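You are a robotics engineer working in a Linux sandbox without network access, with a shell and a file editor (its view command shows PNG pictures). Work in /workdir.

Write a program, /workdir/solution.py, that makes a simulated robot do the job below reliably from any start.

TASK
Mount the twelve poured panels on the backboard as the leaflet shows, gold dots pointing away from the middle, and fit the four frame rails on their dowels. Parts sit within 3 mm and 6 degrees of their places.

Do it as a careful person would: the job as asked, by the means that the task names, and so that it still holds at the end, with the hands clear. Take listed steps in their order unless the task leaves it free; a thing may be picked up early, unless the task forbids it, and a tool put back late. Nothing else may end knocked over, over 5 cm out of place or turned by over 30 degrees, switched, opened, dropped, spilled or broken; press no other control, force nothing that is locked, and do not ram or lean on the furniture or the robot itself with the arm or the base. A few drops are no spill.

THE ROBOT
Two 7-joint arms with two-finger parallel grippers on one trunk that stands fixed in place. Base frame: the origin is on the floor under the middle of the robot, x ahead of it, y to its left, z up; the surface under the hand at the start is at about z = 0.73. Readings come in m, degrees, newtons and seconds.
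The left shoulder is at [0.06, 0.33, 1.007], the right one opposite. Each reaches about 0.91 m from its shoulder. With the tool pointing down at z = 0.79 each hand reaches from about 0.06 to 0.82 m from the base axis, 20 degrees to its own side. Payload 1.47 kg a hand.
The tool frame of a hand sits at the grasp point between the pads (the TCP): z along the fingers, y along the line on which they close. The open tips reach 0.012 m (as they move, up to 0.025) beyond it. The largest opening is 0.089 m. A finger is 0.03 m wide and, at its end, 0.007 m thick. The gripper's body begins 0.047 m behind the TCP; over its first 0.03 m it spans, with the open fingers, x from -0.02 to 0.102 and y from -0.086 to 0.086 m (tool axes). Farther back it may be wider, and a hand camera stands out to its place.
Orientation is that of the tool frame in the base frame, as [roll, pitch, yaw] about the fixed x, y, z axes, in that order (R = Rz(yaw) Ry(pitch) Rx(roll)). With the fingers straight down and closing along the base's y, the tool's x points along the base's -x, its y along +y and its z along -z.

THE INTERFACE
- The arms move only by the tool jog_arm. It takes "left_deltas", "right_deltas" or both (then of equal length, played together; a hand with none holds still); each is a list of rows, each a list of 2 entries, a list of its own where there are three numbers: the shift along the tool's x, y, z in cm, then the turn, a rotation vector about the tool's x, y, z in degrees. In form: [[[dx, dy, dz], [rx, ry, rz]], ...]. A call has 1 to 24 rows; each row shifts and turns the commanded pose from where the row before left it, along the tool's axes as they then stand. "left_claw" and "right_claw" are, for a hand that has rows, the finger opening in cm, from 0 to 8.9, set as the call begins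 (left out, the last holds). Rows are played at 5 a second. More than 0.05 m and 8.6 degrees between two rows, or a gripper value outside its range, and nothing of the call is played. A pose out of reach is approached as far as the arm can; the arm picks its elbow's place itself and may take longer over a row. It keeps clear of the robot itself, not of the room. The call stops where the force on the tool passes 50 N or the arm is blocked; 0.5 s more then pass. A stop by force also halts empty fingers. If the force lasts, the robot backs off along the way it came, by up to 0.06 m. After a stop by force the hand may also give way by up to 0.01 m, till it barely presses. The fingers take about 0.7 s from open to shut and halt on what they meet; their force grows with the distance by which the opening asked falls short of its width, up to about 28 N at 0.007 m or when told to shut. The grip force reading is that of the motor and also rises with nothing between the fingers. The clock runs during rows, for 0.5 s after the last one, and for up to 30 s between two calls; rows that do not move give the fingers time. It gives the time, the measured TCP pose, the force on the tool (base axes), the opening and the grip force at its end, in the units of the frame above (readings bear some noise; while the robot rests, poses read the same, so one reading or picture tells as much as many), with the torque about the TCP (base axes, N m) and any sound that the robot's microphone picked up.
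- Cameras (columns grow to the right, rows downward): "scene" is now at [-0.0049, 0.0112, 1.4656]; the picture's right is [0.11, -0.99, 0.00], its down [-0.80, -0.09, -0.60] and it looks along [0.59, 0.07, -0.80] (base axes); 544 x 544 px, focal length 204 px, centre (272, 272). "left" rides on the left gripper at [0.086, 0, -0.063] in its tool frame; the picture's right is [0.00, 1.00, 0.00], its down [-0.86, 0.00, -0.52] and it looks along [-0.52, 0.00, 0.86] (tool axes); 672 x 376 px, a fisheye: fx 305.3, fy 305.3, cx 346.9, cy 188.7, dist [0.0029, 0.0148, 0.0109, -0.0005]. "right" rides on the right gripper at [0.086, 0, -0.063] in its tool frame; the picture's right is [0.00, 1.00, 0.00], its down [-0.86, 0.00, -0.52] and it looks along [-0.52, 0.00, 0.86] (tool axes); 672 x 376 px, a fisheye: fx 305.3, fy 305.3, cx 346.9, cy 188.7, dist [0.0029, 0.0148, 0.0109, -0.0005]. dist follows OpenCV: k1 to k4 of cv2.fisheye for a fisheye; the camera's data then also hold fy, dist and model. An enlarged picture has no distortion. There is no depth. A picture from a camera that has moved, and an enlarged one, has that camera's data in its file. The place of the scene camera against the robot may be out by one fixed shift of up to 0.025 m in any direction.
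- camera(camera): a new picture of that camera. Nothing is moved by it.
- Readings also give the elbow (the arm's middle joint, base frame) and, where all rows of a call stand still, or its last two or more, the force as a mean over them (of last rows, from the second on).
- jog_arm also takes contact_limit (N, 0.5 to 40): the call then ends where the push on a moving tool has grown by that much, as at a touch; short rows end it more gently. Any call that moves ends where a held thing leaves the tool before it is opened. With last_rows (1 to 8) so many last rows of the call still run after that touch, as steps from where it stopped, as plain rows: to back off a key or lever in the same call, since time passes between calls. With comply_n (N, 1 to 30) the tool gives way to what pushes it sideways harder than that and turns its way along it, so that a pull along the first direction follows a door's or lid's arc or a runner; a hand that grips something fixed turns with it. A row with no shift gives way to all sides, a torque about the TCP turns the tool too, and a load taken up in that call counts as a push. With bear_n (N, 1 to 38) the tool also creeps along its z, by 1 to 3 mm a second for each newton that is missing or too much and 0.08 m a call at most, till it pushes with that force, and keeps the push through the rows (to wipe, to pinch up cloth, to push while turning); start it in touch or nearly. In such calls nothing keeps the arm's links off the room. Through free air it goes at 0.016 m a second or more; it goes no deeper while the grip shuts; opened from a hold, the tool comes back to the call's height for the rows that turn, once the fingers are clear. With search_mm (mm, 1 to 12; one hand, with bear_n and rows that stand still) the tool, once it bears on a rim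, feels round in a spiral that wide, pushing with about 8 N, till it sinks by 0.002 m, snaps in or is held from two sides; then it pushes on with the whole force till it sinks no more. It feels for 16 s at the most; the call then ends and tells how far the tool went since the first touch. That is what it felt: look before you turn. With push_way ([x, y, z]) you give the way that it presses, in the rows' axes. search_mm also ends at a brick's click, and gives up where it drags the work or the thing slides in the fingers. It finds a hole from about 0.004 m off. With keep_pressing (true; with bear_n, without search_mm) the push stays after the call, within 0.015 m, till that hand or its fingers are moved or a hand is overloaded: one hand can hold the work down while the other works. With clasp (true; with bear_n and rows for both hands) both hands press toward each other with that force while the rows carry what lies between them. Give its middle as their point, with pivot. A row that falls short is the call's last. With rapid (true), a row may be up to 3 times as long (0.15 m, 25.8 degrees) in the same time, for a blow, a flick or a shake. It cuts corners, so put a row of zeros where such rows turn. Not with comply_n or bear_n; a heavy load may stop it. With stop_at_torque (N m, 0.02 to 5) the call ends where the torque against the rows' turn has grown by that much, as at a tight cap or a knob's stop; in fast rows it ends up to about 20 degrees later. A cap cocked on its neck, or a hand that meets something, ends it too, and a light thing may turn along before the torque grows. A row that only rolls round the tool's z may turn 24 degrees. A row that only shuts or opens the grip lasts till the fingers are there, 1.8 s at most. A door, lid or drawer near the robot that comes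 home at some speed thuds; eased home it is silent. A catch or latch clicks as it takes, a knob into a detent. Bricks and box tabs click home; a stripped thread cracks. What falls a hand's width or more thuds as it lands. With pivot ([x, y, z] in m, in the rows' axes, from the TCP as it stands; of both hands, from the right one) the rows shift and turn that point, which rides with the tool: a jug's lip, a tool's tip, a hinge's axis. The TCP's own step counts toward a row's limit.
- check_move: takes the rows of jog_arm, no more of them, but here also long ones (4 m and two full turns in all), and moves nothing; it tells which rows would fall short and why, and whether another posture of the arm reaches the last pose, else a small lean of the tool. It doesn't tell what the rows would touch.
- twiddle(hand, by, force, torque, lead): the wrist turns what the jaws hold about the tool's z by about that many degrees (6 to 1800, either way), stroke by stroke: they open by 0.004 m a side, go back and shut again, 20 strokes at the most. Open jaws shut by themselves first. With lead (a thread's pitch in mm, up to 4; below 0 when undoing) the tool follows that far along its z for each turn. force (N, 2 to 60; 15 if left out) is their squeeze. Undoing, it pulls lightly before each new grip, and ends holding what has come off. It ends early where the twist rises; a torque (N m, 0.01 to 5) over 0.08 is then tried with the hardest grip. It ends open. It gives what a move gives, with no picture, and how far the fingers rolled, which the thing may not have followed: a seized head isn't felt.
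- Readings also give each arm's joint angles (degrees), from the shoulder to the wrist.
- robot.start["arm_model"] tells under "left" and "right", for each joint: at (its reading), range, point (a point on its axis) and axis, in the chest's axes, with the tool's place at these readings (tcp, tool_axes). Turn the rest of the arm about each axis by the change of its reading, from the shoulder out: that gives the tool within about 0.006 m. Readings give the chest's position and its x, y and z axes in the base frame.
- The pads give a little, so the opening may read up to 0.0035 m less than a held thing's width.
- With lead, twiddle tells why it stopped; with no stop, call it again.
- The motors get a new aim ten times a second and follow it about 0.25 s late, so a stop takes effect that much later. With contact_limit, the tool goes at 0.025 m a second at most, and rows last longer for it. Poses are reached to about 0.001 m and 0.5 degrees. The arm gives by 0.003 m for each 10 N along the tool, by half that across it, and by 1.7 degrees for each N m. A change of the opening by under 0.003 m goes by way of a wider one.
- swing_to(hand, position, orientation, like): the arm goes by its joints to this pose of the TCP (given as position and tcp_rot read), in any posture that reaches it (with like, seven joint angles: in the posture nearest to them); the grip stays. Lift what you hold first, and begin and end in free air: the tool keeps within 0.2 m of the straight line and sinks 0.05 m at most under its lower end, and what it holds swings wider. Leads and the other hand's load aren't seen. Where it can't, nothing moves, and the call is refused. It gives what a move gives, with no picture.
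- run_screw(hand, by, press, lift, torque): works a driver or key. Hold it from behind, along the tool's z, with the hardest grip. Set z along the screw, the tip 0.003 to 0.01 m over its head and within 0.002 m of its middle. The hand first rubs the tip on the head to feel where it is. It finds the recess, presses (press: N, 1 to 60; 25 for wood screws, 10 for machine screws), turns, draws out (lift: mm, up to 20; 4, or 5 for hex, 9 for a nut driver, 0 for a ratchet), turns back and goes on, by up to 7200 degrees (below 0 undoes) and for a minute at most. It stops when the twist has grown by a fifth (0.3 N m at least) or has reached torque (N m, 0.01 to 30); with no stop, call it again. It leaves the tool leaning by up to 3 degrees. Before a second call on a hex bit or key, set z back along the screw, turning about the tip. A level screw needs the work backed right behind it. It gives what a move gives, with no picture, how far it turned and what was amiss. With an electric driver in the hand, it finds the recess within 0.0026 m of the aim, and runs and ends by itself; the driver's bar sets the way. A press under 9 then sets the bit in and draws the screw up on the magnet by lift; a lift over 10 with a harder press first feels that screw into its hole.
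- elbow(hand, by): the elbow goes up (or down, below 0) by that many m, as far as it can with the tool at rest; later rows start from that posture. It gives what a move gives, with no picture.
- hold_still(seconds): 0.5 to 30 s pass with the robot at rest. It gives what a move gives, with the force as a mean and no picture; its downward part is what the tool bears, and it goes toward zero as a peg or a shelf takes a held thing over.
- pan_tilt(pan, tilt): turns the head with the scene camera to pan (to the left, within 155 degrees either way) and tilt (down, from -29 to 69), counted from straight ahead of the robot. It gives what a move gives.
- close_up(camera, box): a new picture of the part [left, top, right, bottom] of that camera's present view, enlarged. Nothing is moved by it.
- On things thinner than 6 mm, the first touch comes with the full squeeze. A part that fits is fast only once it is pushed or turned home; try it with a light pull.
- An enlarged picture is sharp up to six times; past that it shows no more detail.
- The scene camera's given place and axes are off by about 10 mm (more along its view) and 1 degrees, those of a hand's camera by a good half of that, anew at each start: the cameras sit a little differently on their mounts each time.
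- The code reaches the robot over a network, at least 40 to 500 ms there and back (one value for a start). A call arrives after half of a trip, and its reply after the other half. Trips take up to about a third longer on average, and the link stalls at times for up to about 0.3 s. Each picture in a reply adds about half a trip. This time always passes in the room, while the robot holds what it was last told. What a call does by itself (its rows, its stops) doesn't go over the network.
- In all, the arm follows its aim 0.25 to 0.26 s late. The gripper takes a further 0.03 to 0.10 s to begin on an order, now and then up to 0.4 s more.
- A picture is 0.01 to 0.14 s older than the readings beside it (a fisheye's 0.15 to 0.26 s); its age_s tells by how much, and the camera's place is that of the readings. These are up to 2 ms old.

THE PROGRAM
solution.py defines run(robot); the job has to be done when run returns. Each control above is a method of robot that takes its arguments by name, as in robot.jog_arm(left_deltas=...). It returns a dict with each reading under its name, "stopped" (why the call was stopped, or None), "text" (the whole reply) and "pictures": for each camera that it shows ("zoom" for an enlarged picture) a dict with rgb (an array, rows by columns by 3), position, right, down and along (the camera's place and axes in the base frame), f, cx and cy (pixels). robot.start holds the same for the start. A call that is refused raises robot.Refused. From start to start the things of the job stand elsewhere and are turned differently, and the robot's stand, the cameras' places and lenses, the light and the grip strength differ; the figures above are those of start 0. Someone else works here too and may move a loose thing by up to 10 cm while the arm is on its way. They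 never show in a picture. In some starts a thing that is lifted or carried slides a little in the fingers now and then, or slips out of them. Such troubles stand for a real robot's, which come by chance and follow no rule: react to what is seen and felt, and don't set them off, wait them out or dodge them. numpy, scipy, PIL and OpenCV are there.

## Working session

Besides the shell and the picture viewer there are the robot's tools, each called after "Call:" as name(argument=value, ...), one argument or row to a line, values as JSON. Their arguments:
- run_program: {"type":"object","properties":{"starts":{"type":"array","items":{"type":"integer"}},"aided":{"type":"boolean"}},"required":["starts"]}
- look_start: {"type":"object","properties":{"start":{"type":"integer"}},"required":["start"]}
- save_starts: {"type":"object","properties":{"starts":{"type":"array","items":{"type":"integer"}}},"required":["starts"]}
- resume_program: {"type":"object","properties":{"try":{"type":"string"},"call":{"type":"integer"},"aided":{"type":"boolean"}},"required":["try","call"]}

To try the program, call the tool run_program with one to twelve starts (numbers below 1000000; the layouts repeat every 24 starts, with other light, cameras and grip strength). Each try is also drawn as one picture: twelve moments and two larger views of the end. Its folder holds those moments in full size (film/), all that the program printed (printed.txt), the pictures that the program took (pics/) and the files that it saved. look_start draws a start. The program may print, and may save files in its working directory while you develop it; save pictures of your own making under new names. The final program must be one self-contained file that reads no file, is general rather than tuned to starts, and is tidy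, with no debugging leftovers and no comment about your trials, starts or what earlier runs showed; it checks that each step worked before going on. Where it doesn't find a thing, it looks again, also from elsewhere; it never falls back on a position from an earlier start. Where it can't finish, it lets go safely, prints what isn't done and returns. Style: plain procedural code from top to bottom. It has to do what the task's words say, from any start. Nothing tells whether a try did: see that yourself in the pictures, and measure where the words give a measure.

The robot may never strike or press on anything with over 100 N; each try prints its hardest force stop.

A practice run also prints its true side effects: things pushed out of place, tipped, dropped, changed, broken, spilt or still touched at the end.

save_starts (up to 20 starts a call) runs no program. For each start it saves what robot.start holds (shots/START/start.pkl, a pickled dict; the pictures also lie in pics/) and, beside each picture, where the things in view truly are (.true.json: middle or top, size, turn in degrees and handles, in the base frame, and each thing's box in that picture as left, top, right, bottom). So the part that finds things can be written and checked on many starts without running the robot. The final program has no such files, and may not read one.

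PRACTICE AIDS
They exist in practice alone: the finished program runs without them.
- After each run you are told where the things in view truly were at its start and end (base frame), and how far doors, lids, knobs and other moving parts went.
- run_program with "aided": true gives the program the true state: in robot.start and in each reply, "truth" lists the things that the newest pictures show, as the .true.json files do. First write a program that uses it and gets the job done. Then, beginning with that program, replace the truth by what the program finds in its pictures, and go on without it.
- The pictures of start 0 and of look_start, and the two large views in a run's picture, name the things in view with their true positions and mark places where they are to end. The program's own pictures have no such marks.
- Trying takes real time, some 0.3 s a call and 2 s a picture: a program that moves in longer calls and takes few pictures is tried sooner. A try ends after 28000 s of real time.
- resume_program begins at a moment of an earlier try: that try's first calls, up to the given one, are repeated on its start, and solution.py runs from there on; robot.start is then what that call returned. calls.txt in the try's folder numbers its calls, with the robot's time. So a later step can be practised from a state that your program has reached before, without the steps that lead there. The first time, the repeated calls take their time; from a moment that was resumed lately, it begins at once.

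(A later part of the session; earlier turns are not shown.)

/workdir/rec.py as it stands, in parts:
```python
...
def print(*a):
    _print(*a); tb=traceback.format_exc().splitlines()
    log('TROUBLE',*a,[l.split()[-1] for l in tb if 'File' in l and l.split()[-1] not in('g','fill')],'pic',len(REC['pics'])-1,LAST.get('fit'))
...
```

Call:
run_program(
  starts=[172,173,174,175,176,177,178,179,180,181,182,183],
)

```text
start 172: the program ran to its end; ended at 1319 s after 844 calls; force stops 0; side effects: none; picture: runs/023_start172/film.png
truly, at the start (base frame, m): purple poured panel middle [0.738, -0.119, 0.744], turned 1.0 degrees; blue poured panel middle [0.393, 0.513, 0.749], turned -165.0 degrees; teal poured panel middle [0.553, -0.121, 0.749], turned -84.0 degrees; green poured panel middle [0.483, 0.517, 0.749], turned 168.0 degrees; pink poured panel middle [0.639, -0.28, 0.749], turned 83.0 degrees; black poured panel middle [0.559, 0.417, 0.749], turned 21.0 degrees; white poured panel middle [0.732, -0.198, 0.746], turned 75.0 degrees; yellow poured panel middle [0.692, 0.544, 0.749], turned 156.0 degrees; red poured panel middle [0.578, 0.57, 0.749], turned 17.0 degrees; orange poured panel middle [0.482, -0.225, 0.749], turned -88.0 degrees; brown poured panel middle [0.657, 0.426, 0.749], turned -53.0 degrees; grey poured panel middle [0.48, -0.115, 0.749], turned -177.0 degrees; long frame rail middle [0.364, 0.237, 0.744], turned 92.0 degrees; long frame rail middle [0.39, -0.137, 0.755], turned 96.0 degrees; short frame rail middle [0.452, 0.194, 0.755], turned -88.0 degrees; short frame rail middle [0.58, -0.05, 0.755], turned 0.0 degrees
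truly, at the end (base frame, m): purple poured panel middle [0.66, 0.246, 0.759], turned -89.0 degrees; blue poured panel middle [0.66, 0.182, 0.759], turned -90.0 degrees; teal poured panel middle [0.66, 0.118, 0.759], turned -90.0 degrees; green poured panel middle [0.659, 0.054, 0.759], turned -90.0 degrees; pink poured panel middle [0.596, 0.246, 0.759], turned -90.0 degrees; black poured panel middle [0.596, 0.182, 0.759], turned -90.0 degrees; white poured panel middle [0.595, 0.118, 0.759], turned -90.0 degrees; yellow poured panel middle [0.595, 0.054, 0.759], turned -90.0 degrees; red poured panel middle [0.531, 0.246, 0.759], turned -90.0 degrees; orange poured panel middle [0.531, 0.182, 0.759], turned -90.0 degrees; brown poured panel middle [0.532, 0.118, 0.759], turned -90.0 degrees; grey poured panel middle [0.531, 0.054, 0.759], turned -90.0 degrees; long frame rail middle [0.488, 0.15, 0.765], turned -90.0 degrees; long frame rail middle [0.704, 0.15, 0.765], turned -90.0 degrees; short frame rail middle [0.596, 0.01, 0.765], turned -180.0 degrees; short frame rail middle [0.596, 0.29, 0.765], turned 180.0 degrees
panel 4 of row 1: it didn't come up in the fingers
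The panels and the rails are in their places.

start 173: the program ran to its end; ended at 1308 s after 871 calls; force stops 0; side effects: none; picture: runs/023_start173/film.png
truly, at the start (base frame, m): purple poured panel middle [0.611, -0.339, 0.749], turned 96.0 degrees; blue poured panel middle [0.734, 0.278, 0.749], turned 123.0 degrees; teal poured panel middle [0.782, -0.348, 0.746], turned -8.0 degrees; green poured panel middle [0.647, 0.265, 0.749], turned -138.0 degrees; pink poured panel middle [0.591, -0.195, 0.749], turned -90.0 degrees; black poured panel middle [0.549, 0.423, 0.749], turned -68.0 degrees; white poured panel middle [0.709, -0.423, 0.749], turned -19.0 degrees; yellow poured panel middle [0.734, 0.41, 0.749], turned 19.0 degrees; red poured panel middle [0.56, 0.261, 0.749], turned -17.0 degrees; orange poured panel middle [0.72, -0.256, 0.749], turned 77.0 degrees; brown poured panel middle [0.458, 0.358, 0.749], turned 100.0 degrees; grey poured panel middle [0.527, -0.218, 0.749], turned -94.0 degrees; long frame rail middle [0.47, 0.08, 0.755], turned -80.0 degrees; long frame rail middle [0.451, -0.246, 0.755], turned -100.0 degrees; short frame rail middle [0.671, 0.204, 0.755], turned 0.0 degrees; short frame rail middle [0.516, -0.428, 0.755], turned -175.0 degrees
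truly, at the end (base frame, m): purple poured panel middle [0.71, 0.096, 0.759], turned -90.0 degrees; blue poured panel middle [0.71, 0.032, 0.759], turned -90.0 degrees; teal poured panel middle [0.71, -0.032, 0.759], turned -90.0 degrees; green poured panel middle [0.709, -0.096, 0.759], turned -90.0 degrees; pink poured panel middle [0.646, 0.096, 0.759], turned -90.0 degrees; black poured panel middle [0.646, 0.032, 0.759], turned -90.0 degrees; white poured panel middle [0.646, -0.032, 0.759], turned -90.0 degrees; yellow poured panel middle [0.646, -0.096, 0.759], turned -90.0 degrees; red poured panel middle [0.582, 0.096, 0.759], turned -90.0 degrees; orange poured panel middle [0.582, 0.032, 0.759], turned -90.0 degrees; brown poured panel middle [0.582, -0.032, 0.759], turned -90.0 degrees; grey poured panel middle [0.581, -0.096, 0.759], turned -90.0 degrees; long frame rail middle [0.538, 0.0, 0.765], turned 90.0 degrees; long frame rail middle [0.754, -0.001, 0.765], turned 90.0 degrees; short frame rail middle [0.647, 0.14, 0.765], turned 180.0 degrees; short frame rail middle [0.646, -0.14, 0.765], turned 0.0 degrees
The panels and the rails are in their places.

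start 174: the program ran to its end; ended at 1579 s after 924 calls; force stops 0; side effects: none; picture: runs/023_start174/film.png
truly, at the start (base frame, m): purple poured panel middle [0.596, -0.35, 0.749], turned 98.0 degrees; blue poured panel middle [0.735, 0.424, 0.749], turned 161.0 degrees; teal poured panel middle [0.813, -0.402, 0.749], turned -33.0 degrees; green poured panel middle [0.659, 0.447, 0.747], turned -102.0 degrees; pink poured panel middle [0.689, -0.371, 0.749], turned -17.0 degrees; black poured panel middle [0.653, 0.347, 0.749], turned -173.0 degrees; white poured panel middle [0.849, -0.274, 0.744], turned -30.0 degrees; yellow poured panel middle [0.568, 0.312, 0.749], turned -45.0 degrees; red poured panel middle [0.718, 0.276, 0.749], turned -8.0 degrees; orange poured panel middle [0.677, -0.448, 0.747], turned 172.0 degrees; brown poured panel middle [0.556, 0.412, 0.749], turned 120.0 degrees; grey poured panel middle [0.584, -0.432, 0.749], turned 162.0 degrees; long frame rail middle [0.51, 0.165, 0.755], turned -90.0 degrees; long frame rail middle [0.51, -0.165, 0.755], turned -90.0 degrees; short frame rail middle [0.849, 0.319, 0.751], turned -61.0 degrees; short frame rail middle [0.68, -0.2, 0.755], turned 0.0 degrees
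truly, at the end (base frame, m): purple poured panel middle [0.759, 0.095, 0.759], turned -91.0 degrees; blue poured panel middle [0.759, 0.031, 0.759], turned -90.0 degrees; teal poured panel middle [0.759, -0.033, 0.759], turned -91.0 degrees; green poured panel middle [0.759, -0.097, 0.759], turned -90.0 degrees; pink poured panel middle [0.695, 0.095, 0.759], turned -90.0 degrees; black poured panel middle [0.695, 0.031, 0.759], turned -90.0 degrees; white poured panel middle [0.695, -0.033, 0.759], turned -90.0 degrees; yellow poured panel middle [0.695, -0.097, 0.759], turned -90.0 degrees; red poured panel middle [0.631, 0.095, 0.759], turned -90.0 degrees; orange poured panel middle [0.631, 0.031, 0.759], turned -90.0 degrees; brown poured panel middle [0.631, -0.033, 0.759], turned -90.0 degrees; grey poured panel middle [0.631, -0.097, 0.759], turned -91.0 degrees; long frame rail middle [0.587, -0.001, 0.765], turned -90.0 degrees; long frame rail middle [0.803, -0.001, 0.765], turned -90.0 degrees; short frame rail middle [0.695, -0.141, 0.765], turned 0.0 degrees; short frame rail middle [0.695, 0.139, 0.765], turned 0.0 degrees
The panels and the rails are in their places.

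start 175: the program ran to its end; ended at 1321 s after 787 calls; force stops 0; side effects: none; picture: runs/023_start175/film.png
truly, at the start (base frame, m): purple poured panel middle [0.403, -0.257, 0.749], turned 112.0 degrees; blue poured panel middle [0.658, 0.354, 0.749], turned -90.0 degrees; teal poured panel middle [0.73, -0.191, 0.747], turned -125.0 degrees; green poured panel middle [0.497, 0.6, 0.746], turned 74.0 degrees; pink poured panel middle [0.456, -0.137, 0.749], turned 89.0 degrees; black poured panel middle [0.583, 0.57, 0.749], turned -6.0 degrees; white poured panel middle [0.575, -0.279, 0.749], turned -37.0 degrees; yellow poured panel middle [0.475, 0.41, 0.749], turned 134.0 degrees; red poured panel middle [0.606, 0.441, 0.749], turned 48.0 degrees; orange poured panel middle [0.553, -0.128, 0.749], turned -101.0 degrees; brown poured panel middle [0.448, 0.516, 0.749], turned 95.0 degrees; grey poured panel middle [0.691, -0.285, 0.749], turned -65.0 degrees; long frame rail middle [0.41, 0.315, 0.755], turned -90.0 degrees; long frame rail middle [0.356, 0.041, 0.744], turned 95.0 degrees; short frame rail middle [0.706, 0.477, 0.755], turned 90.0 degrees; short frame rail middle [0.551, -0.046, 0.755], turned 172.0 degrees
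truly, at the end (base frame, m): purple poured panel middle [0.66, 0.246, 0.759], turned -90.0 degrees; blue poured panel middle [0.66, 0.182, 0.759], turned -90.0 degrees; teal poured panel middle [0.66, 0.118, 0.759], turned -90.0 degrees; green poured panel middle [0.66, 0.054, 0.759], turned -90.0 degrees; pink poured panel middle [0.596, 0.246, 0.759], turned -90.0 degrees; black poured panel middle [0.596, 0.182, 0.759], turned -90.0 degrees; white poured panel middle [0.596, 0.118, 0.759], turned -90.0 degrees; yellow poured panel middle [0.596, 0.054, 0.759], turned -90.0 degrees; red poured panel middle [0.532, 0.246, 0.759], turned -90.0 degrees; orange poured panel middle [0.532, 0.182, 0.759], turned -90.0 degrees; brown poured panel middle [0.532, 0.118, 0.759], turned -90.0 degrees; grey poured panel middle [0.532, 0.054, 0.759], turned -90.0 degrees; long frame rail middle [0.704, 0.15, 0.765], turned -90.0 degrees; long frame rail middle [0.488, 0.15, 0.765], turned -90.0 degrees; short frame rail middle [0.596, 0.29, 0.765], turned 0.0 degrees; short frame rail middle [0.596, 0.01, 0.765], turned -180.0 degrees
The panels and the rails are in their places.

start 176: the program ran to its end; ended at 1567 s after 964 calls; force stops 0; side effects: none; picture: runs/023_start176/film.png
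truly, at the start (base frame, m): purple poured panel middle [0.582, -0.306, 0.749], turned -76.0 degrees; blue poured panel middle [0.835, 0.266, 0.746], turned 18.0 degrees; teal poured panel middle [0.71, -0.451, 0.747], turned 123.0 degrees; green poured panel middle [0.702, 0.447, 0.747], turned 98.0 degrees; pink poured panel middle [0.577, -0.225, 0.749], turned -107.0 degrees; black poured panel middle [0.749, 0.321, 0.749], turned 113.0 degrees; white poured panel middle [0.76, -0.358, 0.749], turned -161.0 degrees; yellow poured panel middle [0.843, 0.353, 0.744], turned 88.0 degrees; red poured panel middle [0.665, 0.265, 0.749], turned -94.0 degrees; orange poured panel middle [0.762, -0.234, 0.749], turned -175.0 degrees; brown poured panel middle [0.598, 0.428, 0.749], turned 161.0 degrees; grey poured panel middle [0.482, -0.36, 0.749], turned -9.0 degrees; long frame rail middle [0.51, 0.165, 0.755], turned -90.0 degrees; long frame rail middle [0.51, -0.165, 0.755], turned -90.0 degrees; short frame rail middle [0.68, 0.2, 0.755], turned 0.0 degrees; short frame rail middle [0.819, -0.262, 0.755], turned -88.0 degrees
truly, at the end (base frame, m): purple poured panel middle [0.759, 0.097, 0.759], turned -90.0 degrees; blue poured panel middle [0.76, 0.033, 0.759], turned -90.0 degrees; teal poured panel middle [0.76, -0.032, 0.759], turned -90.0 degrees; green poured panel middle [0.76, -0.096, 0.759], turned -90.0 degrees; pink poured panel middle [0.695, 0.096, 0.759], turned -90.0 degrees; black poured panel middle [0.696, 0.032, 0.759], turned -90.0 degrees; white poured panel middle [0.696, -0.032, 0.759], turned -90.0 degrees; yellow poured panel middle [0.696, -0.096, 0.759], turned -90.0 degrees; red poured panel middle [0.631, 0.096, 0.759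], turned -90.0 degrees; orange poured panel middle [0.631, 0.032, 0.759], turned -90.0 degrees; brown poured panel middle [0.632, -0.032, 0.759], turned -90.0 degrees; grey poured panel middle [0.632, -0.097, 0.759], turned -90.0 degrees; long frame rail middle [0.587, 0.0, 0.765], turned -90.0 degrees; long frame rail middle [0.804, 0.001, 0.765], turned -90.0 degrees; short frame rail middle [0.695, 0.14, 0.765], turned 0.0 degrees; short frame rail middle [0.696, -0.14, 0.765], turned 0.0 degrees
panel 4 of row 1: the fingers didn't close on it
The panels and the rails are in their places.

start 177: the program ran to its end; ended at 1467 s after 951 calls; force stops 0; side effects: none; picture: runs/023_start177/film.png
truly, at the start (base frame, m): purple poured panel middle [0.73, -0.225, 0.747], turned -36.0 degrees; blue poured panel middle [0.492, 0.357, 0.749], turned 85.0 degrees; teal poured panel middle [0.48, -0.388, 0.749], turned 133.0 degrees; green poured panel middle [0.561, 0.437, 0.749], turned -66.0 degrees; pink poured panel middle [0.461, -0.264, 0.749], turned -12.0 degrees; black poured panel middle [0.386, 0.42, 0.749], turned -171.0 degrees; white poured panel middle [0.538, -0.219, 0.749], turned -63.0 degrees; yellow poured panel middle [0.748, 0.306, 0.738], turned 95.0 degrees; red poured panel middle [0.674, 0.5, 0.747], turned -157.0 degrees; orange poured panel middle [0.614, -0.223, 0.749], turned 86.0 degrees; brown poured panel middle [0.471, 0.471, 0.749], turned -107.0 degrees; grey poured panel middle [0.573, -0.387, 0.749], turned -56.0 degrees; long frame rail middle [0.41, 0.215, 0.755], turned -90.0 degrees; long frame rail middle [0.41, -0.115, 0.755], turned -90.0 degrees; short frame rail middle [0.607, 0.244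, 0.755], turned 175.0 degrees; short frame rail middle [0.58, -0.15, 0.755], turned 0.0 degrees
truly, at the end (base frame, m): purple poured panel middle [0.66, 0.146, 0.759], turned -91.0 degrees; blue poured panel middle [0.66, 0.082, 0.759], turned -90.0 degrees; teal poured panel middle [0.66, 0.018, 0.759], turned -90.0 degrees; green poured panel middle [0.66, -0.046, 0.759], turned -90.0 degrees; pink poured panel middle [0.596, 0.146, 0.759], turned -90.0 degrees; black poured panel middle [0.596, 0.082, 0.759], turned -90.0 degrees; white poured panel middle [0.596, 0.018, 0.759], turned -90.0 degrees; yellow poured panel middle [0.596, -0.046, 0.759], turned -90.0 degrees; red poured panel middle [0.531, 0.146, 0.759], turned -90.0 degrees; orange poured panel middle [0.532, 0.082, 0.759], turned -90.0 degrees; brown poured panel middle [0.532, 0.018, 0.759], turned -90.0 degrees; grey poured panel middle [0.532, -0.046, 0.759], turned -90.0 degrees; long frame rail middle [0.704, 0.05, 0.765], turned 90.0 degrees; long frame rail middle [0.488, 0.049, 0.765], turned -90.0 degrees; short frame rail middle [0.597, -0.09, 0.765], turned 0.0 degrees; short frame rail middle [0.596, 0.19, 0.765], turned 180.0 degrees
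panel 2 of row 1: the fingers didn't close on it
panel 2 of row 1: it didn't come up in the fingers
panel 3 of row 3: the left hand was stopped: stopped (left hand): the held thing left the tool; the commanded pose is now the measured one
panel 3 of row 3: it didn't come up in the fingers
the near rail: it didn't come up in the fingers
The panels and the rails are in their places.

start 178: the program ran to its end; ended at 1308 s after 883 calls; force stops 0; side effects: none; picture: runs/023_start178/film.png
truly, at the start (base frame, m): purple poured panel middle [0.762, -0.403, 0.749], turned 79.0 degrees; blue poured panel middle [0.677, 0.427, 0.749], turned 102.0 degrees; teal poured panel middle [0.675, -0.346, 0.749], turned -147.0 degrees; green poured panel middle [0.47, 0.371, 0.749], turned 59.0 degrees; pink poured panel middle [0.538, -0.271, 0.749], turned 139.0 degrees; black poured panel middle [0.626, 0.294, 0.749], turned -77.0 degrees; white poured panel middle [0.631, -0.435, 0.749], turned -59.0 degrees; yellow poured panel middle [0.509, 0.448, 0.746], turned -87.0 degrees; red poured panel middle [0.731, 0.258, 0.749], turned -156.0 degrees; orange poured panel middle [0.753, -0.255, 0.749], turned -76.0 degrees; brown poured panel middle [0.778, 0.345, 0.747], turned 59.0 degrees; grey poured panel middle [0.519, -0.432, 0.749], turned 99.0 degrees; long frame rail middle [0.46, 0.165, 0.755], turned -90.0 degrees; long frame rail middle [0.46, -0.165, 0.755], turned -90.0 degrees; short frame rail middle [0.63, 0.2, 0.755], turned 0.0 degrees; short frame rail middle [0.63, -0.2, 0.755], turned 0.0 degrees
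truly, at the end (base frame, m): purple poured panel middle [0.71, 0.095, 0.759], turned -90.0 degrees; blue poured panel middle [0.71, 0.032, 0.759], turned -90.0 degrees; teal poured panel middle [0.71, -0.032, 0.759], turned -90.0 degrees; green poured panel middle [0.709, -0.097, 0.759], turned -90.0 degrees; pink poured panel middle [0.646, 0.096, 0.759], turned -90.0 degrees; black poured panel middle [0.646, 0.031, 0.759], turned -90.0 degrees; white poured panel middle [0.646, -0.032, 0.759], turned -91.0 degrees; yellow poured panel middle [0.646, -0.097, 0.759], turned -90.0 degrees; red poured panel middle [0.582, 0.096, 0.759], turned -90.0 degrees; orange poured panel middle [0.582, 0.032, 0.759], turned -90.0 degrees; brown poured panel middle [0.582, -0.032, 0.759], turned -90.0 degrees; grey poured panel middle [0.582, -0.097, 0.759], turned -91.0 degrees; long frame rail middle [0.538, 0.0, 0.765], turned 90.0 degrees; long frame rail middle [0.754, -0.001, 0.765], turned 90.0 degrees; short frame rail middle [0.647, 0.14, 0.765], turned 0.0 degrees; short frame rail middle [0.646, -0.14, 0.765], turned 180.0 degrees
The panels and the rails are in their places.

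start 179: the program ran to its end; ended at 1542 s after 883 calls; force stops 0; side effects: none; picture: runs/023_start179/film.png
truly, at the start (base frame, m): purple poured panel middle [0.735, -0.336, 0.749], turned 96.0 degrees; blue poured panel middle [0.663, 0.528, 0.749], turned 87.0 degrees; teal poured panel middle [0.5, -0.311, 0.749], turned 98.0 degrees; green poured panel middle [0.575, 0.526, 0.749], turned 172.0 degrees; pink poured panel middle [0.609, -0.346, 0.748], turned 50.0 degrees; black poured panel middle [0.53, 0.365, 0.749], turned -87.0 degrees; white poured panel middle [0.792, -0.208, 0.745], turned 145.0 degrees; yellow poured panel middle [0.635, 0.451, 0.749], turned 108.0 degrees; red poured panel middle [0.766, 0.353, 0.749], turned 73.0 degrees; orange poured panel middle [0.652, -0.167, 0.749], turned 166.0 degrees; brown poured panel middle [0.777, 0.471, 0.747], turned -36.0 degrees; grey poured panel middle [0.629, -0.241, 0.749], turned 14.0 degrees; long frame rail middle [0.416, 0.284, 0.744], turned 92.0 degrees; long frame rail middle [0.448, -0.082, 0.755], turned 91.0 degrees; short frame rail middle [0.63, 0.3, 0.755], turned 0.0 degrees; short frame rail middle [0.591, -0.091, 0.755], turned -174.0 degrees
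truly, at the end (base frame, m): purple poured panel middle [0.71, 0.195, 0.759], turned -89.0 degrees; blue poured panel middle [0.71, 0.131, 0.759], turned -90.0 degrees; teal poured panel middle [0.71, 0.067, 0.759], turned -90.0 degrees; green poured panel middle [0.71, 0.003, 0.759], turned -90.0 degrees; pink poured panel middle [0.647, 0.195, 0.759], turned -90.0 degrees; black poured panel middle [0.646, 0.131, 0.759], turned -90.0 degrees; white poured panel middle [0.646, 0.067, 0.759], turned -90.0 degrees; yellow poured panel middle [0.646, 0.003, 0.759], turned -90.0 degrees; red poured panel middle [0.582, 0.195, 0.759], turned -90.0 degrees; orange poured panel middle [0.583, 0.131, 0.759], turned -90.0 degrees; brown poured panel middle [0.582, 0.067, 0.759], turned -90.0 degrees; grey poured panel middle [0.582, 0.003, 0.759], turned -90.0 degrees; long frame rail middle [0.538, 0.099, 0.765], turned -90.0 degrees; long frame rail middle [0.755, 0.099, 0.765], turned 90.0 degrees; short frame rail middle [0.647, 0.239, 0.765], turned 0.0 degrees; short frame rail middle [0.646, -0.041, 0.765], turned -180.0 degrees
panel 4 of row 2: it has slipped out
The panels and the rails are in their places.

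start 180: the program ran to its end; ended at 1308 s after 873 calls; force stops 0; side effects: none; picture: runs/023_start180/film.png
truly, at the start (base frame, m): purple poured panel middle [0.661, -0.216, 0.749], turned -21.0 degrees; blue poured panel middle [0.755, 0.532, 0.749], turned 72.0 degrees; teal poured panel middle [0.838, -0.2, 0.745], turned 128.0 degrees; green poured panel middle [0.505, 0.511, 0.749], turned -84.0 degrees; pink poured panel middle [0.826, -0.118, 0.747], turned 87.0 degrees; black poured panel middle [0.591, 0.451, 0.749], turned -37.0 degrees; white poured panel middle [0.789, -0.317, 0.749], turned -50.0 degrees; yellow poured panel middle [0.698, 0.424, 0.749], turned 8.0 degrees; red poured panel middle [0.778, 0.369, 0.749], turned -148.0 degrees; orange poured panel middle [0.604, -0.332, 0.749], turned 174.0 degrees; brown poured panel middle [0.649, 0.529, 0.749], turned 177.0 degrees; grey poured panel middle [0.58, -0.165, 0.749], turned -177.0 degrees; long frame rail middle [0.51, 0.265, 0.755], turned -90.0 degrees; long frame rail middle [0.483, -0.188, 0.755], turned -98.0 degrees; short frame rail middle [0.68, 0.3, 0.755], turned 0.0 degrees; short frame rail middle [0.68, -0.1, 0.755], turned 0.0 degrees
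truly, at the end (base frame, m): purple poured panel middle [0.759, 0.197, 0.759], turned -90.0 degrees; blue poured panel middle [0.759, 0.132, 0.759], turned -90.0 degrees; teal poured panel middle [0.76, 0.068, 0.759], turned -90.0 degrees; green poured panel middle [0.76, 0.004, 0.759], turned -90.0 degrees; pink poured panel middle [0.695, 0.196, 0.759], turned -90.0 degrees; black poured panel middle [0.695, 0.132, 0.759], turned -90.0 degrees; white poured panel middle [0.696, 0.068, 0.759], turned -90.0 degrees; yellow poured panel middle [0.696, 0.004, 0.759], turned -90.0 degrees; red poured panel middle [0.631, 0.196, 0.759], turned -90.0 degrees; orange poured panel middle [0.631, 0.131, 0.759], turned -90.0 degrees; brown poured panel middle [0.632, 0.068, 0.759], turned -90.0 degrees; grey poured panel middle [0.632, 0.003, 0.759], turned -90.0 degrees; long frame rail middle [0.804, 0.1, 0.765], turned -90.0 degrees; long frame rail middle [0.588, 0.099, 0.765], turned -90.0 degrees; short frame rail middle [0.695, 0.24, 0.765], turned 0.0 degrees; short frame rail middle [0.697, -0.04, 0.765], turned 0.0 degrees
The panels and the rails are in their places.

start 181: the program ran to its end; ended at 1461 s after 906 calls; force stops 0; side effects: none; picture: runs/023_start181/film.png
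truly, at the start (base frame, m): purple poured panel middle [0.714, -0.362, 0.749], turned -117.0 degrees; blue poured panel middle [0.775, 0.227, 0.748], turned 101.0 degrees; teal poured panel middle [0.567, -0.29, 0.749], turned -54.0 degrees; green poured panel middle [0.565, 0.431, 0.749], turned 50.0 degrees; pink poured panel middle [0.601, -0.416, 0.749], turned 94.0 degrees; black poured panel middle [0.566, 0.259, 0.749], turned -149.0 degrees; white poured panel middle [0.778, -0.265, 0.747], turned 153.0 degrees; yellow poured panel middle [0.704, 0.389, 0.749], turned 92.0 degrees; red poured panel middle [0.679, 0.269, 0.749], turned 140.0 degrees; orange poured panel middle [0.7, -0.265, 0.749], turned -88.0 degrees; brown poured panel middle [0.473, 0.403, 0.749], turned -154.0 degrees; grey poured panel middle [0.522, -0.427, 0.749], turned 75.0 degrees; long frame rail middle [0.451, 0.204, 0.755], turned -97.0 degrees; long frame rail middle [0.46, -0.165, 0.755], turned -90.0 degrees; short frame rail middle [0.63, 0.2, 0.755], turned 0.0 degrees; short frame rail middle [0.616, -0.193, 0.755], turned -171.0 degrees
truly, at the end (base frame, m): purple poured panel middle [0.71, 0.096, 0.759], turned -90.0 degrees; blue poured panel middle [0.71, 0.032, 0.759], turned -90.0 degrees; teal poured panel middle [0.71, -0.033, 0.759], turned -90.0 degrees; green poured panel middle [0.71, -0.097, 0.759], turned -90.0 degrees; pink poured panel middle [0.646, 0.096, 0.759], turned -90.0 degrees; black poured panel middle [0.646, 0.031, 0.759], turned -90.0 degrees; white poured panel middle [0.646, -0.032, 0.759], turned -90.0 degrees; yellow poured panel middle [0.646, -0.096, 0.759], turned -90.0 degrees; red poured panel middle [0.582, 0.095, 0.759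], turned -90.0 degrees; orange poured panel middle [0.582, 0.032, 0.759], turned -90.0 degrees; brown poured panel middle [0.582, -0.033, 0.759], turned -90.0 degrees; grey poured panel middle [0.582, -0.096, 0.759], turned -90.0 degrees; long frame rail middle [0.754, 0.0, 0.765], turned -90.0 degrees; long frame rail middle [0.538, -0.001, 0.765], turned 90.0 degrees; short frame rail middle [0.646, 0.14, 0.765], turned 0.0 degrees; short frame rail middle [0.646, -0.14, 0.765], turned 180.0 degrees
The panels and the rails are in their places.

start 182: the program ran to its end; ended at 1271 s after 863 calls; force stops 0; side effects: none; picture: runs/023_start182/film.png
truly, at the start (base frame, m): purple poured panel middle [0.8, -0.156, 0.738], turned 3.0 degrees; blue poured panel middle [0.791, 0.387, 0.745], turned 113.0 degrees; teal poured panel middle [0.491, -0.323, 0.749], turned 62.0 degrees; green poured panel middle [0.756, 0.523, 0.749], turned -81.0 degrees; pink poured panel middle [0.53, -0.25, 0.749], turned -177.0 degrees; black poured panel middle [0.542, 0.302, 0.749], turned -158.0 degrees; white poured panel middle [0.7, -0.25, 0.749], turned -88.0 degrees; yellow poured panel middle [0.674, 0.348, 0.749], turned 169.0 degrees; red poured panel middle [0.766, 0.294, 0.749], turned 91.0 degrees; orange poured panel middle [0.687, -0.129, 0.749], turned 123.0 degrees; brown poured panel middle [0.572, 0.442, 0.749], turned 152.0 degrees; grey poured panel middle [0.565, -0.159, 0.749], turned 132.0 degrees; long frame rail middle [0.46, 0.265, 0.755], turned -90.0 degrees; long frame rail middle [0.409, -0.072, 0.744], turned 92.0 degrees; short frame rail middle [0.555, 0.536, 0.755], turned 14.0 degrees; short frame rail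 middle [0.681, -0.322, 0.755], turned -167.0 degrees
truly, at the end (base frame, m): purple poured panel middle [0.71, 0.196, 0.759], turned -90.0 degrees; blue poured panel middle [0.71, 0.132, 0.759], turned -90.0 degrees; teal poured panel middle [0.71, 0.068, 0.759], turned -90.0 degrees; green poured panel middle [0.709, 0.004, 0.759], turned -90.0 degrees; pink poured panel middle [0.646, 0.196, 0.759], turned -90.0 degrees; black poured panel middle [0.645, 0.133, 0.759], turned -90.0 degrees; white poured panel middle [0.645, 0.069, 0.759], turned -90.0 degrees; yellow poured panel middle [0.645, 0.005, 0.759], turned -90.0 degrees; red poured panel middle [0.582, 0.197, 0.759], turned -90.0 degrees; orange poured panel middle [0.581, 0.133, 0.759], turned -90.0 degrees; brown poured panel middle [0.581, 0.069, 0.759], turned -90.0 degrees; grey poured panel middle [0.581, 0.004, 0.759], turned -90.0 degrees; long frame rail middle [0.538, 0.101, 0.765], turned 90.0 degrees; long frame rail middle [0.754, 0.1, 0.765], turned 90.0 degrees; short frame rail middle [0.646, 0.24, 0.765], turned 0.0 degrees; short frame rail middle [0.645, -0.039, 0.765], turned 180.0 degrees
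panel 3 of row 3: the fingers didn't close on it
The panels and the rails are in their places.

start 183: the program ran to its end; ended at 1231 s after 835 calls; force stops 0; side effects: none; picture: runs/023_start183/film.png
truly, at the start (base frame, m): purple poured panel middle [0.694, -0.245, 0.744], turned -19.0 degrees; blue poured panel middle [0.69, 0.309, 0.745], turned 134.0 degrees; teal poured panel middle [0.512, -0.364, 0.749], turned 41.0 degrees; green poured panel middle [0.353, 0.453, 0.749], turned 93.0 degrees; pink poured panel middle [0.661, -0.151, 0.749], turned 67.0 degrees; black poured panel middle [0.43, 0.315, 0.749], turned -87.0 degrees; white poured panel middle [0.421, -0.25, 0.749], turned 59.0 degrees; yellow poured panel middle [0.659, 0.451, 0.749], turned 82.0 degrees; red poured panel middle [0.548, 0.404, 0.749], turned 95.0 degrees; orange poured panel middle [0.565, -0.215, 0.749], turned -25.0 degrees; brown poured panel middle [0.469, 0.441, 0.749], turned 141.0 degrees; grey poured panel middle [0.498, -0.289, 0.749], turned -95.0 degrees; long frame rail middle [0.36, 0.215, 0.755], turned -90.0 degrees; long frame rail middle [0.36, -0.325, 0.755], turned -91.0 degrees; short frame rail middle [0.484, 0.257, 0.755], turned -177.0 degrees; short frame rail middle [0.368, -0.05, 0.755], turned -99.0 degrees
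truly, at the end (base frame, m): purple poured panel middle [0.611, 0.145, 0.759], turned -90.0 degrees; blue poured panel middle [0.61, 0.081, 0.759], turned -90.0 degrees; teal poured panel middle [0.61, 0.017, 0.759], turned -90.0 degrees; green poured panel middle [0.609, -0.047, 0.759], turned -90.0 degrees; pink poured panel middle [0.546, 0.146, 0.759], turned -90.0 degrees; black poured panel middle [0.546, 0.082, 0.759], turned -90.0 degrees; white poured panel middle [0.546, 0.018, 0.759], turned -90.0 degrees; yellow poured panel middle [0.546, -0.047, 0.759], turned -90.0 degrees; red poured panel middle [0.482, 0.146, 0.759], turned -90.0 degrees; orange poured panel middle [0.482, 0.081, 0.759], turned -90.0 degrees; brown poured panel middle [0.481, 0.018, 0.759], turned -90.0 degrees; grey poured panel middle [0.481, -0.047, 0.759], turned -90.0 degrees; long frame rail middle [0.654, 0.049, 0.765], turned -90.0 degrees; long frame rail middle [0.437, 0.05, 0.765], turned -90.0 degrees; short frame rail middle [0.546, -0.09, 0.765], turned 0.0 degrees; short frame rail middle [0.547, 0.189, 0.765], turned 180.0 degrees
panel 1 of row 3: the fingers didn't close on it
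The panels and the rails are in their places.
```

```bash
cd /workdir && cmp solution.py final_a.py && echo same && wc -l solution.py && python -c "import ast;ast.parse(open('solution.py').read());print('ok')" && grep -n -i -E "open\(|pickle|truth|imwrite|\.save\(|debug|start [0-9]|TODO" solution.py; ls runs | tail -15; ls runs/023_start177 | head
```

```text
same
1889 solution.py
ok
021_start169
021_start171
022_start149
023_start172
023_start173
023_start174
023_start175
023_start176
023_start177
023_start178
023_start179
023_start180
023_start181
023_start182
023_start183
calls.txt
film
film.png
pics
printed.txt
solution.py
```

```bash
cd /workdir && sed -n 1,140p solution.py
```

```text
"""Mounts the twelve poured panels and the four frame rails on the backboard.

Poses are 4 x 4 matrices in the base frame; lengths are in m and angles in degrees.
The board's frame lies on the middle of its top, with x away from the robot and z up.
A part's frame lies in its middle, with z up as it is mounted; a rail runs along its x.
"""
import itertools

import cv2
import numpy as np
from numpy.linalg import inv, norm
from scipy.spatial.transform import Rotation

HANDS = ("left", "right")
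OUTWARD = {"left": 1, "right": -1}

# The kit.
PANEL = np.array([0.025, 0.025, 0.008])         # half sizes
PAINT = np.array([0.02475, 0.02475, 0.0])       # a panel's painted face
LONG_RAIL = np.array([0.149, 0.009, 0.014])
SHORT_RAIL = np.array([0.0985, 0.009, 0.014])
BOARD = np.array([0.122, 0.154, 0.005])         # with the battens round it
PITCH = 0.064
CELLS = np.array([(i * PITCH, j * PITCH, 0) for i in (1, 0, -1) for j in (1.5, 0.5, -0.5, -1.5)])
DOWELS = np.array([(i * x, j * y, 0) for x, y in ((0.108, 0.1), (0.06, 0.14)) for i in (1, -1) for j in (1, -1)])
GRID = np.array([0.1, 0.13, 0.0])               # round the blocks
BLOCK = np.array([0.0125, 0.0125, 0.007])        # half widths, and the height of its shoulder
PEG_HEIGHT = 0.012                              # of the blocks and dowels, at most
HOLE_INSET = (0.0385, 0.049)                    # from the ends of a short and of a long rail
FRAME = np.array([0.117, 0.149, 0.0])           # round the finished work
SKETCH_SCALE = 0.441                            # of the leaflet's picture from above
SHEET = np.array([0.149, 0.21, 0.03])           # the leaflet on its stand
SHEET_MIDDLE = (0.085, 0.127, -0.03)            # from that picture's middle

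# The work station, from the board's middle: the board lies on a mat, and the mat on a table beside a wall.
MAT = np.array([0.17, 0.44, 0.0055])
MAT_AHEAD = -0.055
TABLE = np.array([0.37, 0.6, 0.2])
TABLE_AHEAD = 0.1
TABLE_HEIGHT = 0.73                             # roughly, in the base frame
WALL_ASIDE = -0.63

# The hand.
OPEN = 0.089
FINGER_HALF_WIDTH = 0.015
HOVER = 0.065
RELEASE = 0.005                                 # by how much the fingers open to let go
STRETCH_MARGIN = 0.006
ROLLS = np.array([0, 8, -8, 16, -16, 24, -24])
REGRIP_COST = 3.0
RETRY_COST = 1.5                                # for a grip like one that has failed

# Seeing.
FACE_STEP = 0.001
HOLE_DARKNESS = 0.1
SMOOTHED_KEPT = 10                              # pictures, to bound the memory that they take
LOOSE = np.array([0.01, 0.01, 0.01, 0.25, 0.25, 0.25])    # how far a pose may be out, in m and radians
LEVEL = LOOSE * (1, 1, 0.05, 0.02, 0.02, 1)               # the same for a thing that lies flat

TIME_LIMIT = 4500                               # in seconds; no move with a part is begun after that

state = {}


class Trouble(Exception):
    """A step didn't work; the message says which."""


class Refusal(Trouble):
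    """The robot wouldn't take a call."""


class Blocked(Trouble):
    """Something stands where nothing was seen."""


MISHAPS = Trouble, ValueError, cv2.error        # the last two from pictures that can't be made sense of


# ---------------------------------------------------------------- geometry

def shift(x=0.0, y=0.0, z=0.0):
    pose = np.eye(4)
    pose[:3, 3] = x, y, z
    return pose


def twist(six):
    """The pose with this shift and this rotation vector (radians)."""
    pose = shift(*six[:3])
    pose[:3, :3] = cv2.Rodrigues(np.array(six[3:], float))[0]
    return pose


def turn(axis, degrees):
    return twist(np.radians(degrees) * np.eye(6)[3 + "xyz".index(axis)])


def six_of(pose):
    return np.r_[pose[:3, 3], Rotation.from_matrix(pose[:3, :3]).as_rotvec()]


def apart(a, b):
    """Distance and angle between two poses."""
    six = six_of(inv(a) @ b)
    return norm(six[:3]), np.degrees(norm(six[3:]))


def is_near(a, b, distance, angle):
    return bool(np.less(apart(a, b), (distance, angle)).all())


def pose_of(position, axes):
    """The pose at a position whose x, y and z come nearest to these three axes."""
    pose = shift(*position)
    pose[:3, :3] = Rotation.from_matrix(np.transpose(axes)).as_matrix()
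    return pose


def moved_to(pose, position):
    return shift(*(position - pose[:3, 3])) @ pose


def apply(pose, points):
    return np.asarray(points) @ pose[:3, :3].T + pose[:3, 3]


def tilt_of(pose):
    return np.degrees(np.arccos(np.clip(pose[2, 2], -1, 1)))


def corners(half):
    return np.array(list(itertools.product((-1, 1), repeat=3))) * half


def box_points(low, high, step):
    """Points all over the faces of a box."""
    ticks = [np.linspace(a, b, 2 + int(abs(b - a) / step)) for a, b in zip(low, high)]
    points = np.stack(np.meshgrid(*ticks), -1).reshape(-1, 3)
    return points[(np.isclose(points, low) | np.isclose(points, high)).any(1)]
```

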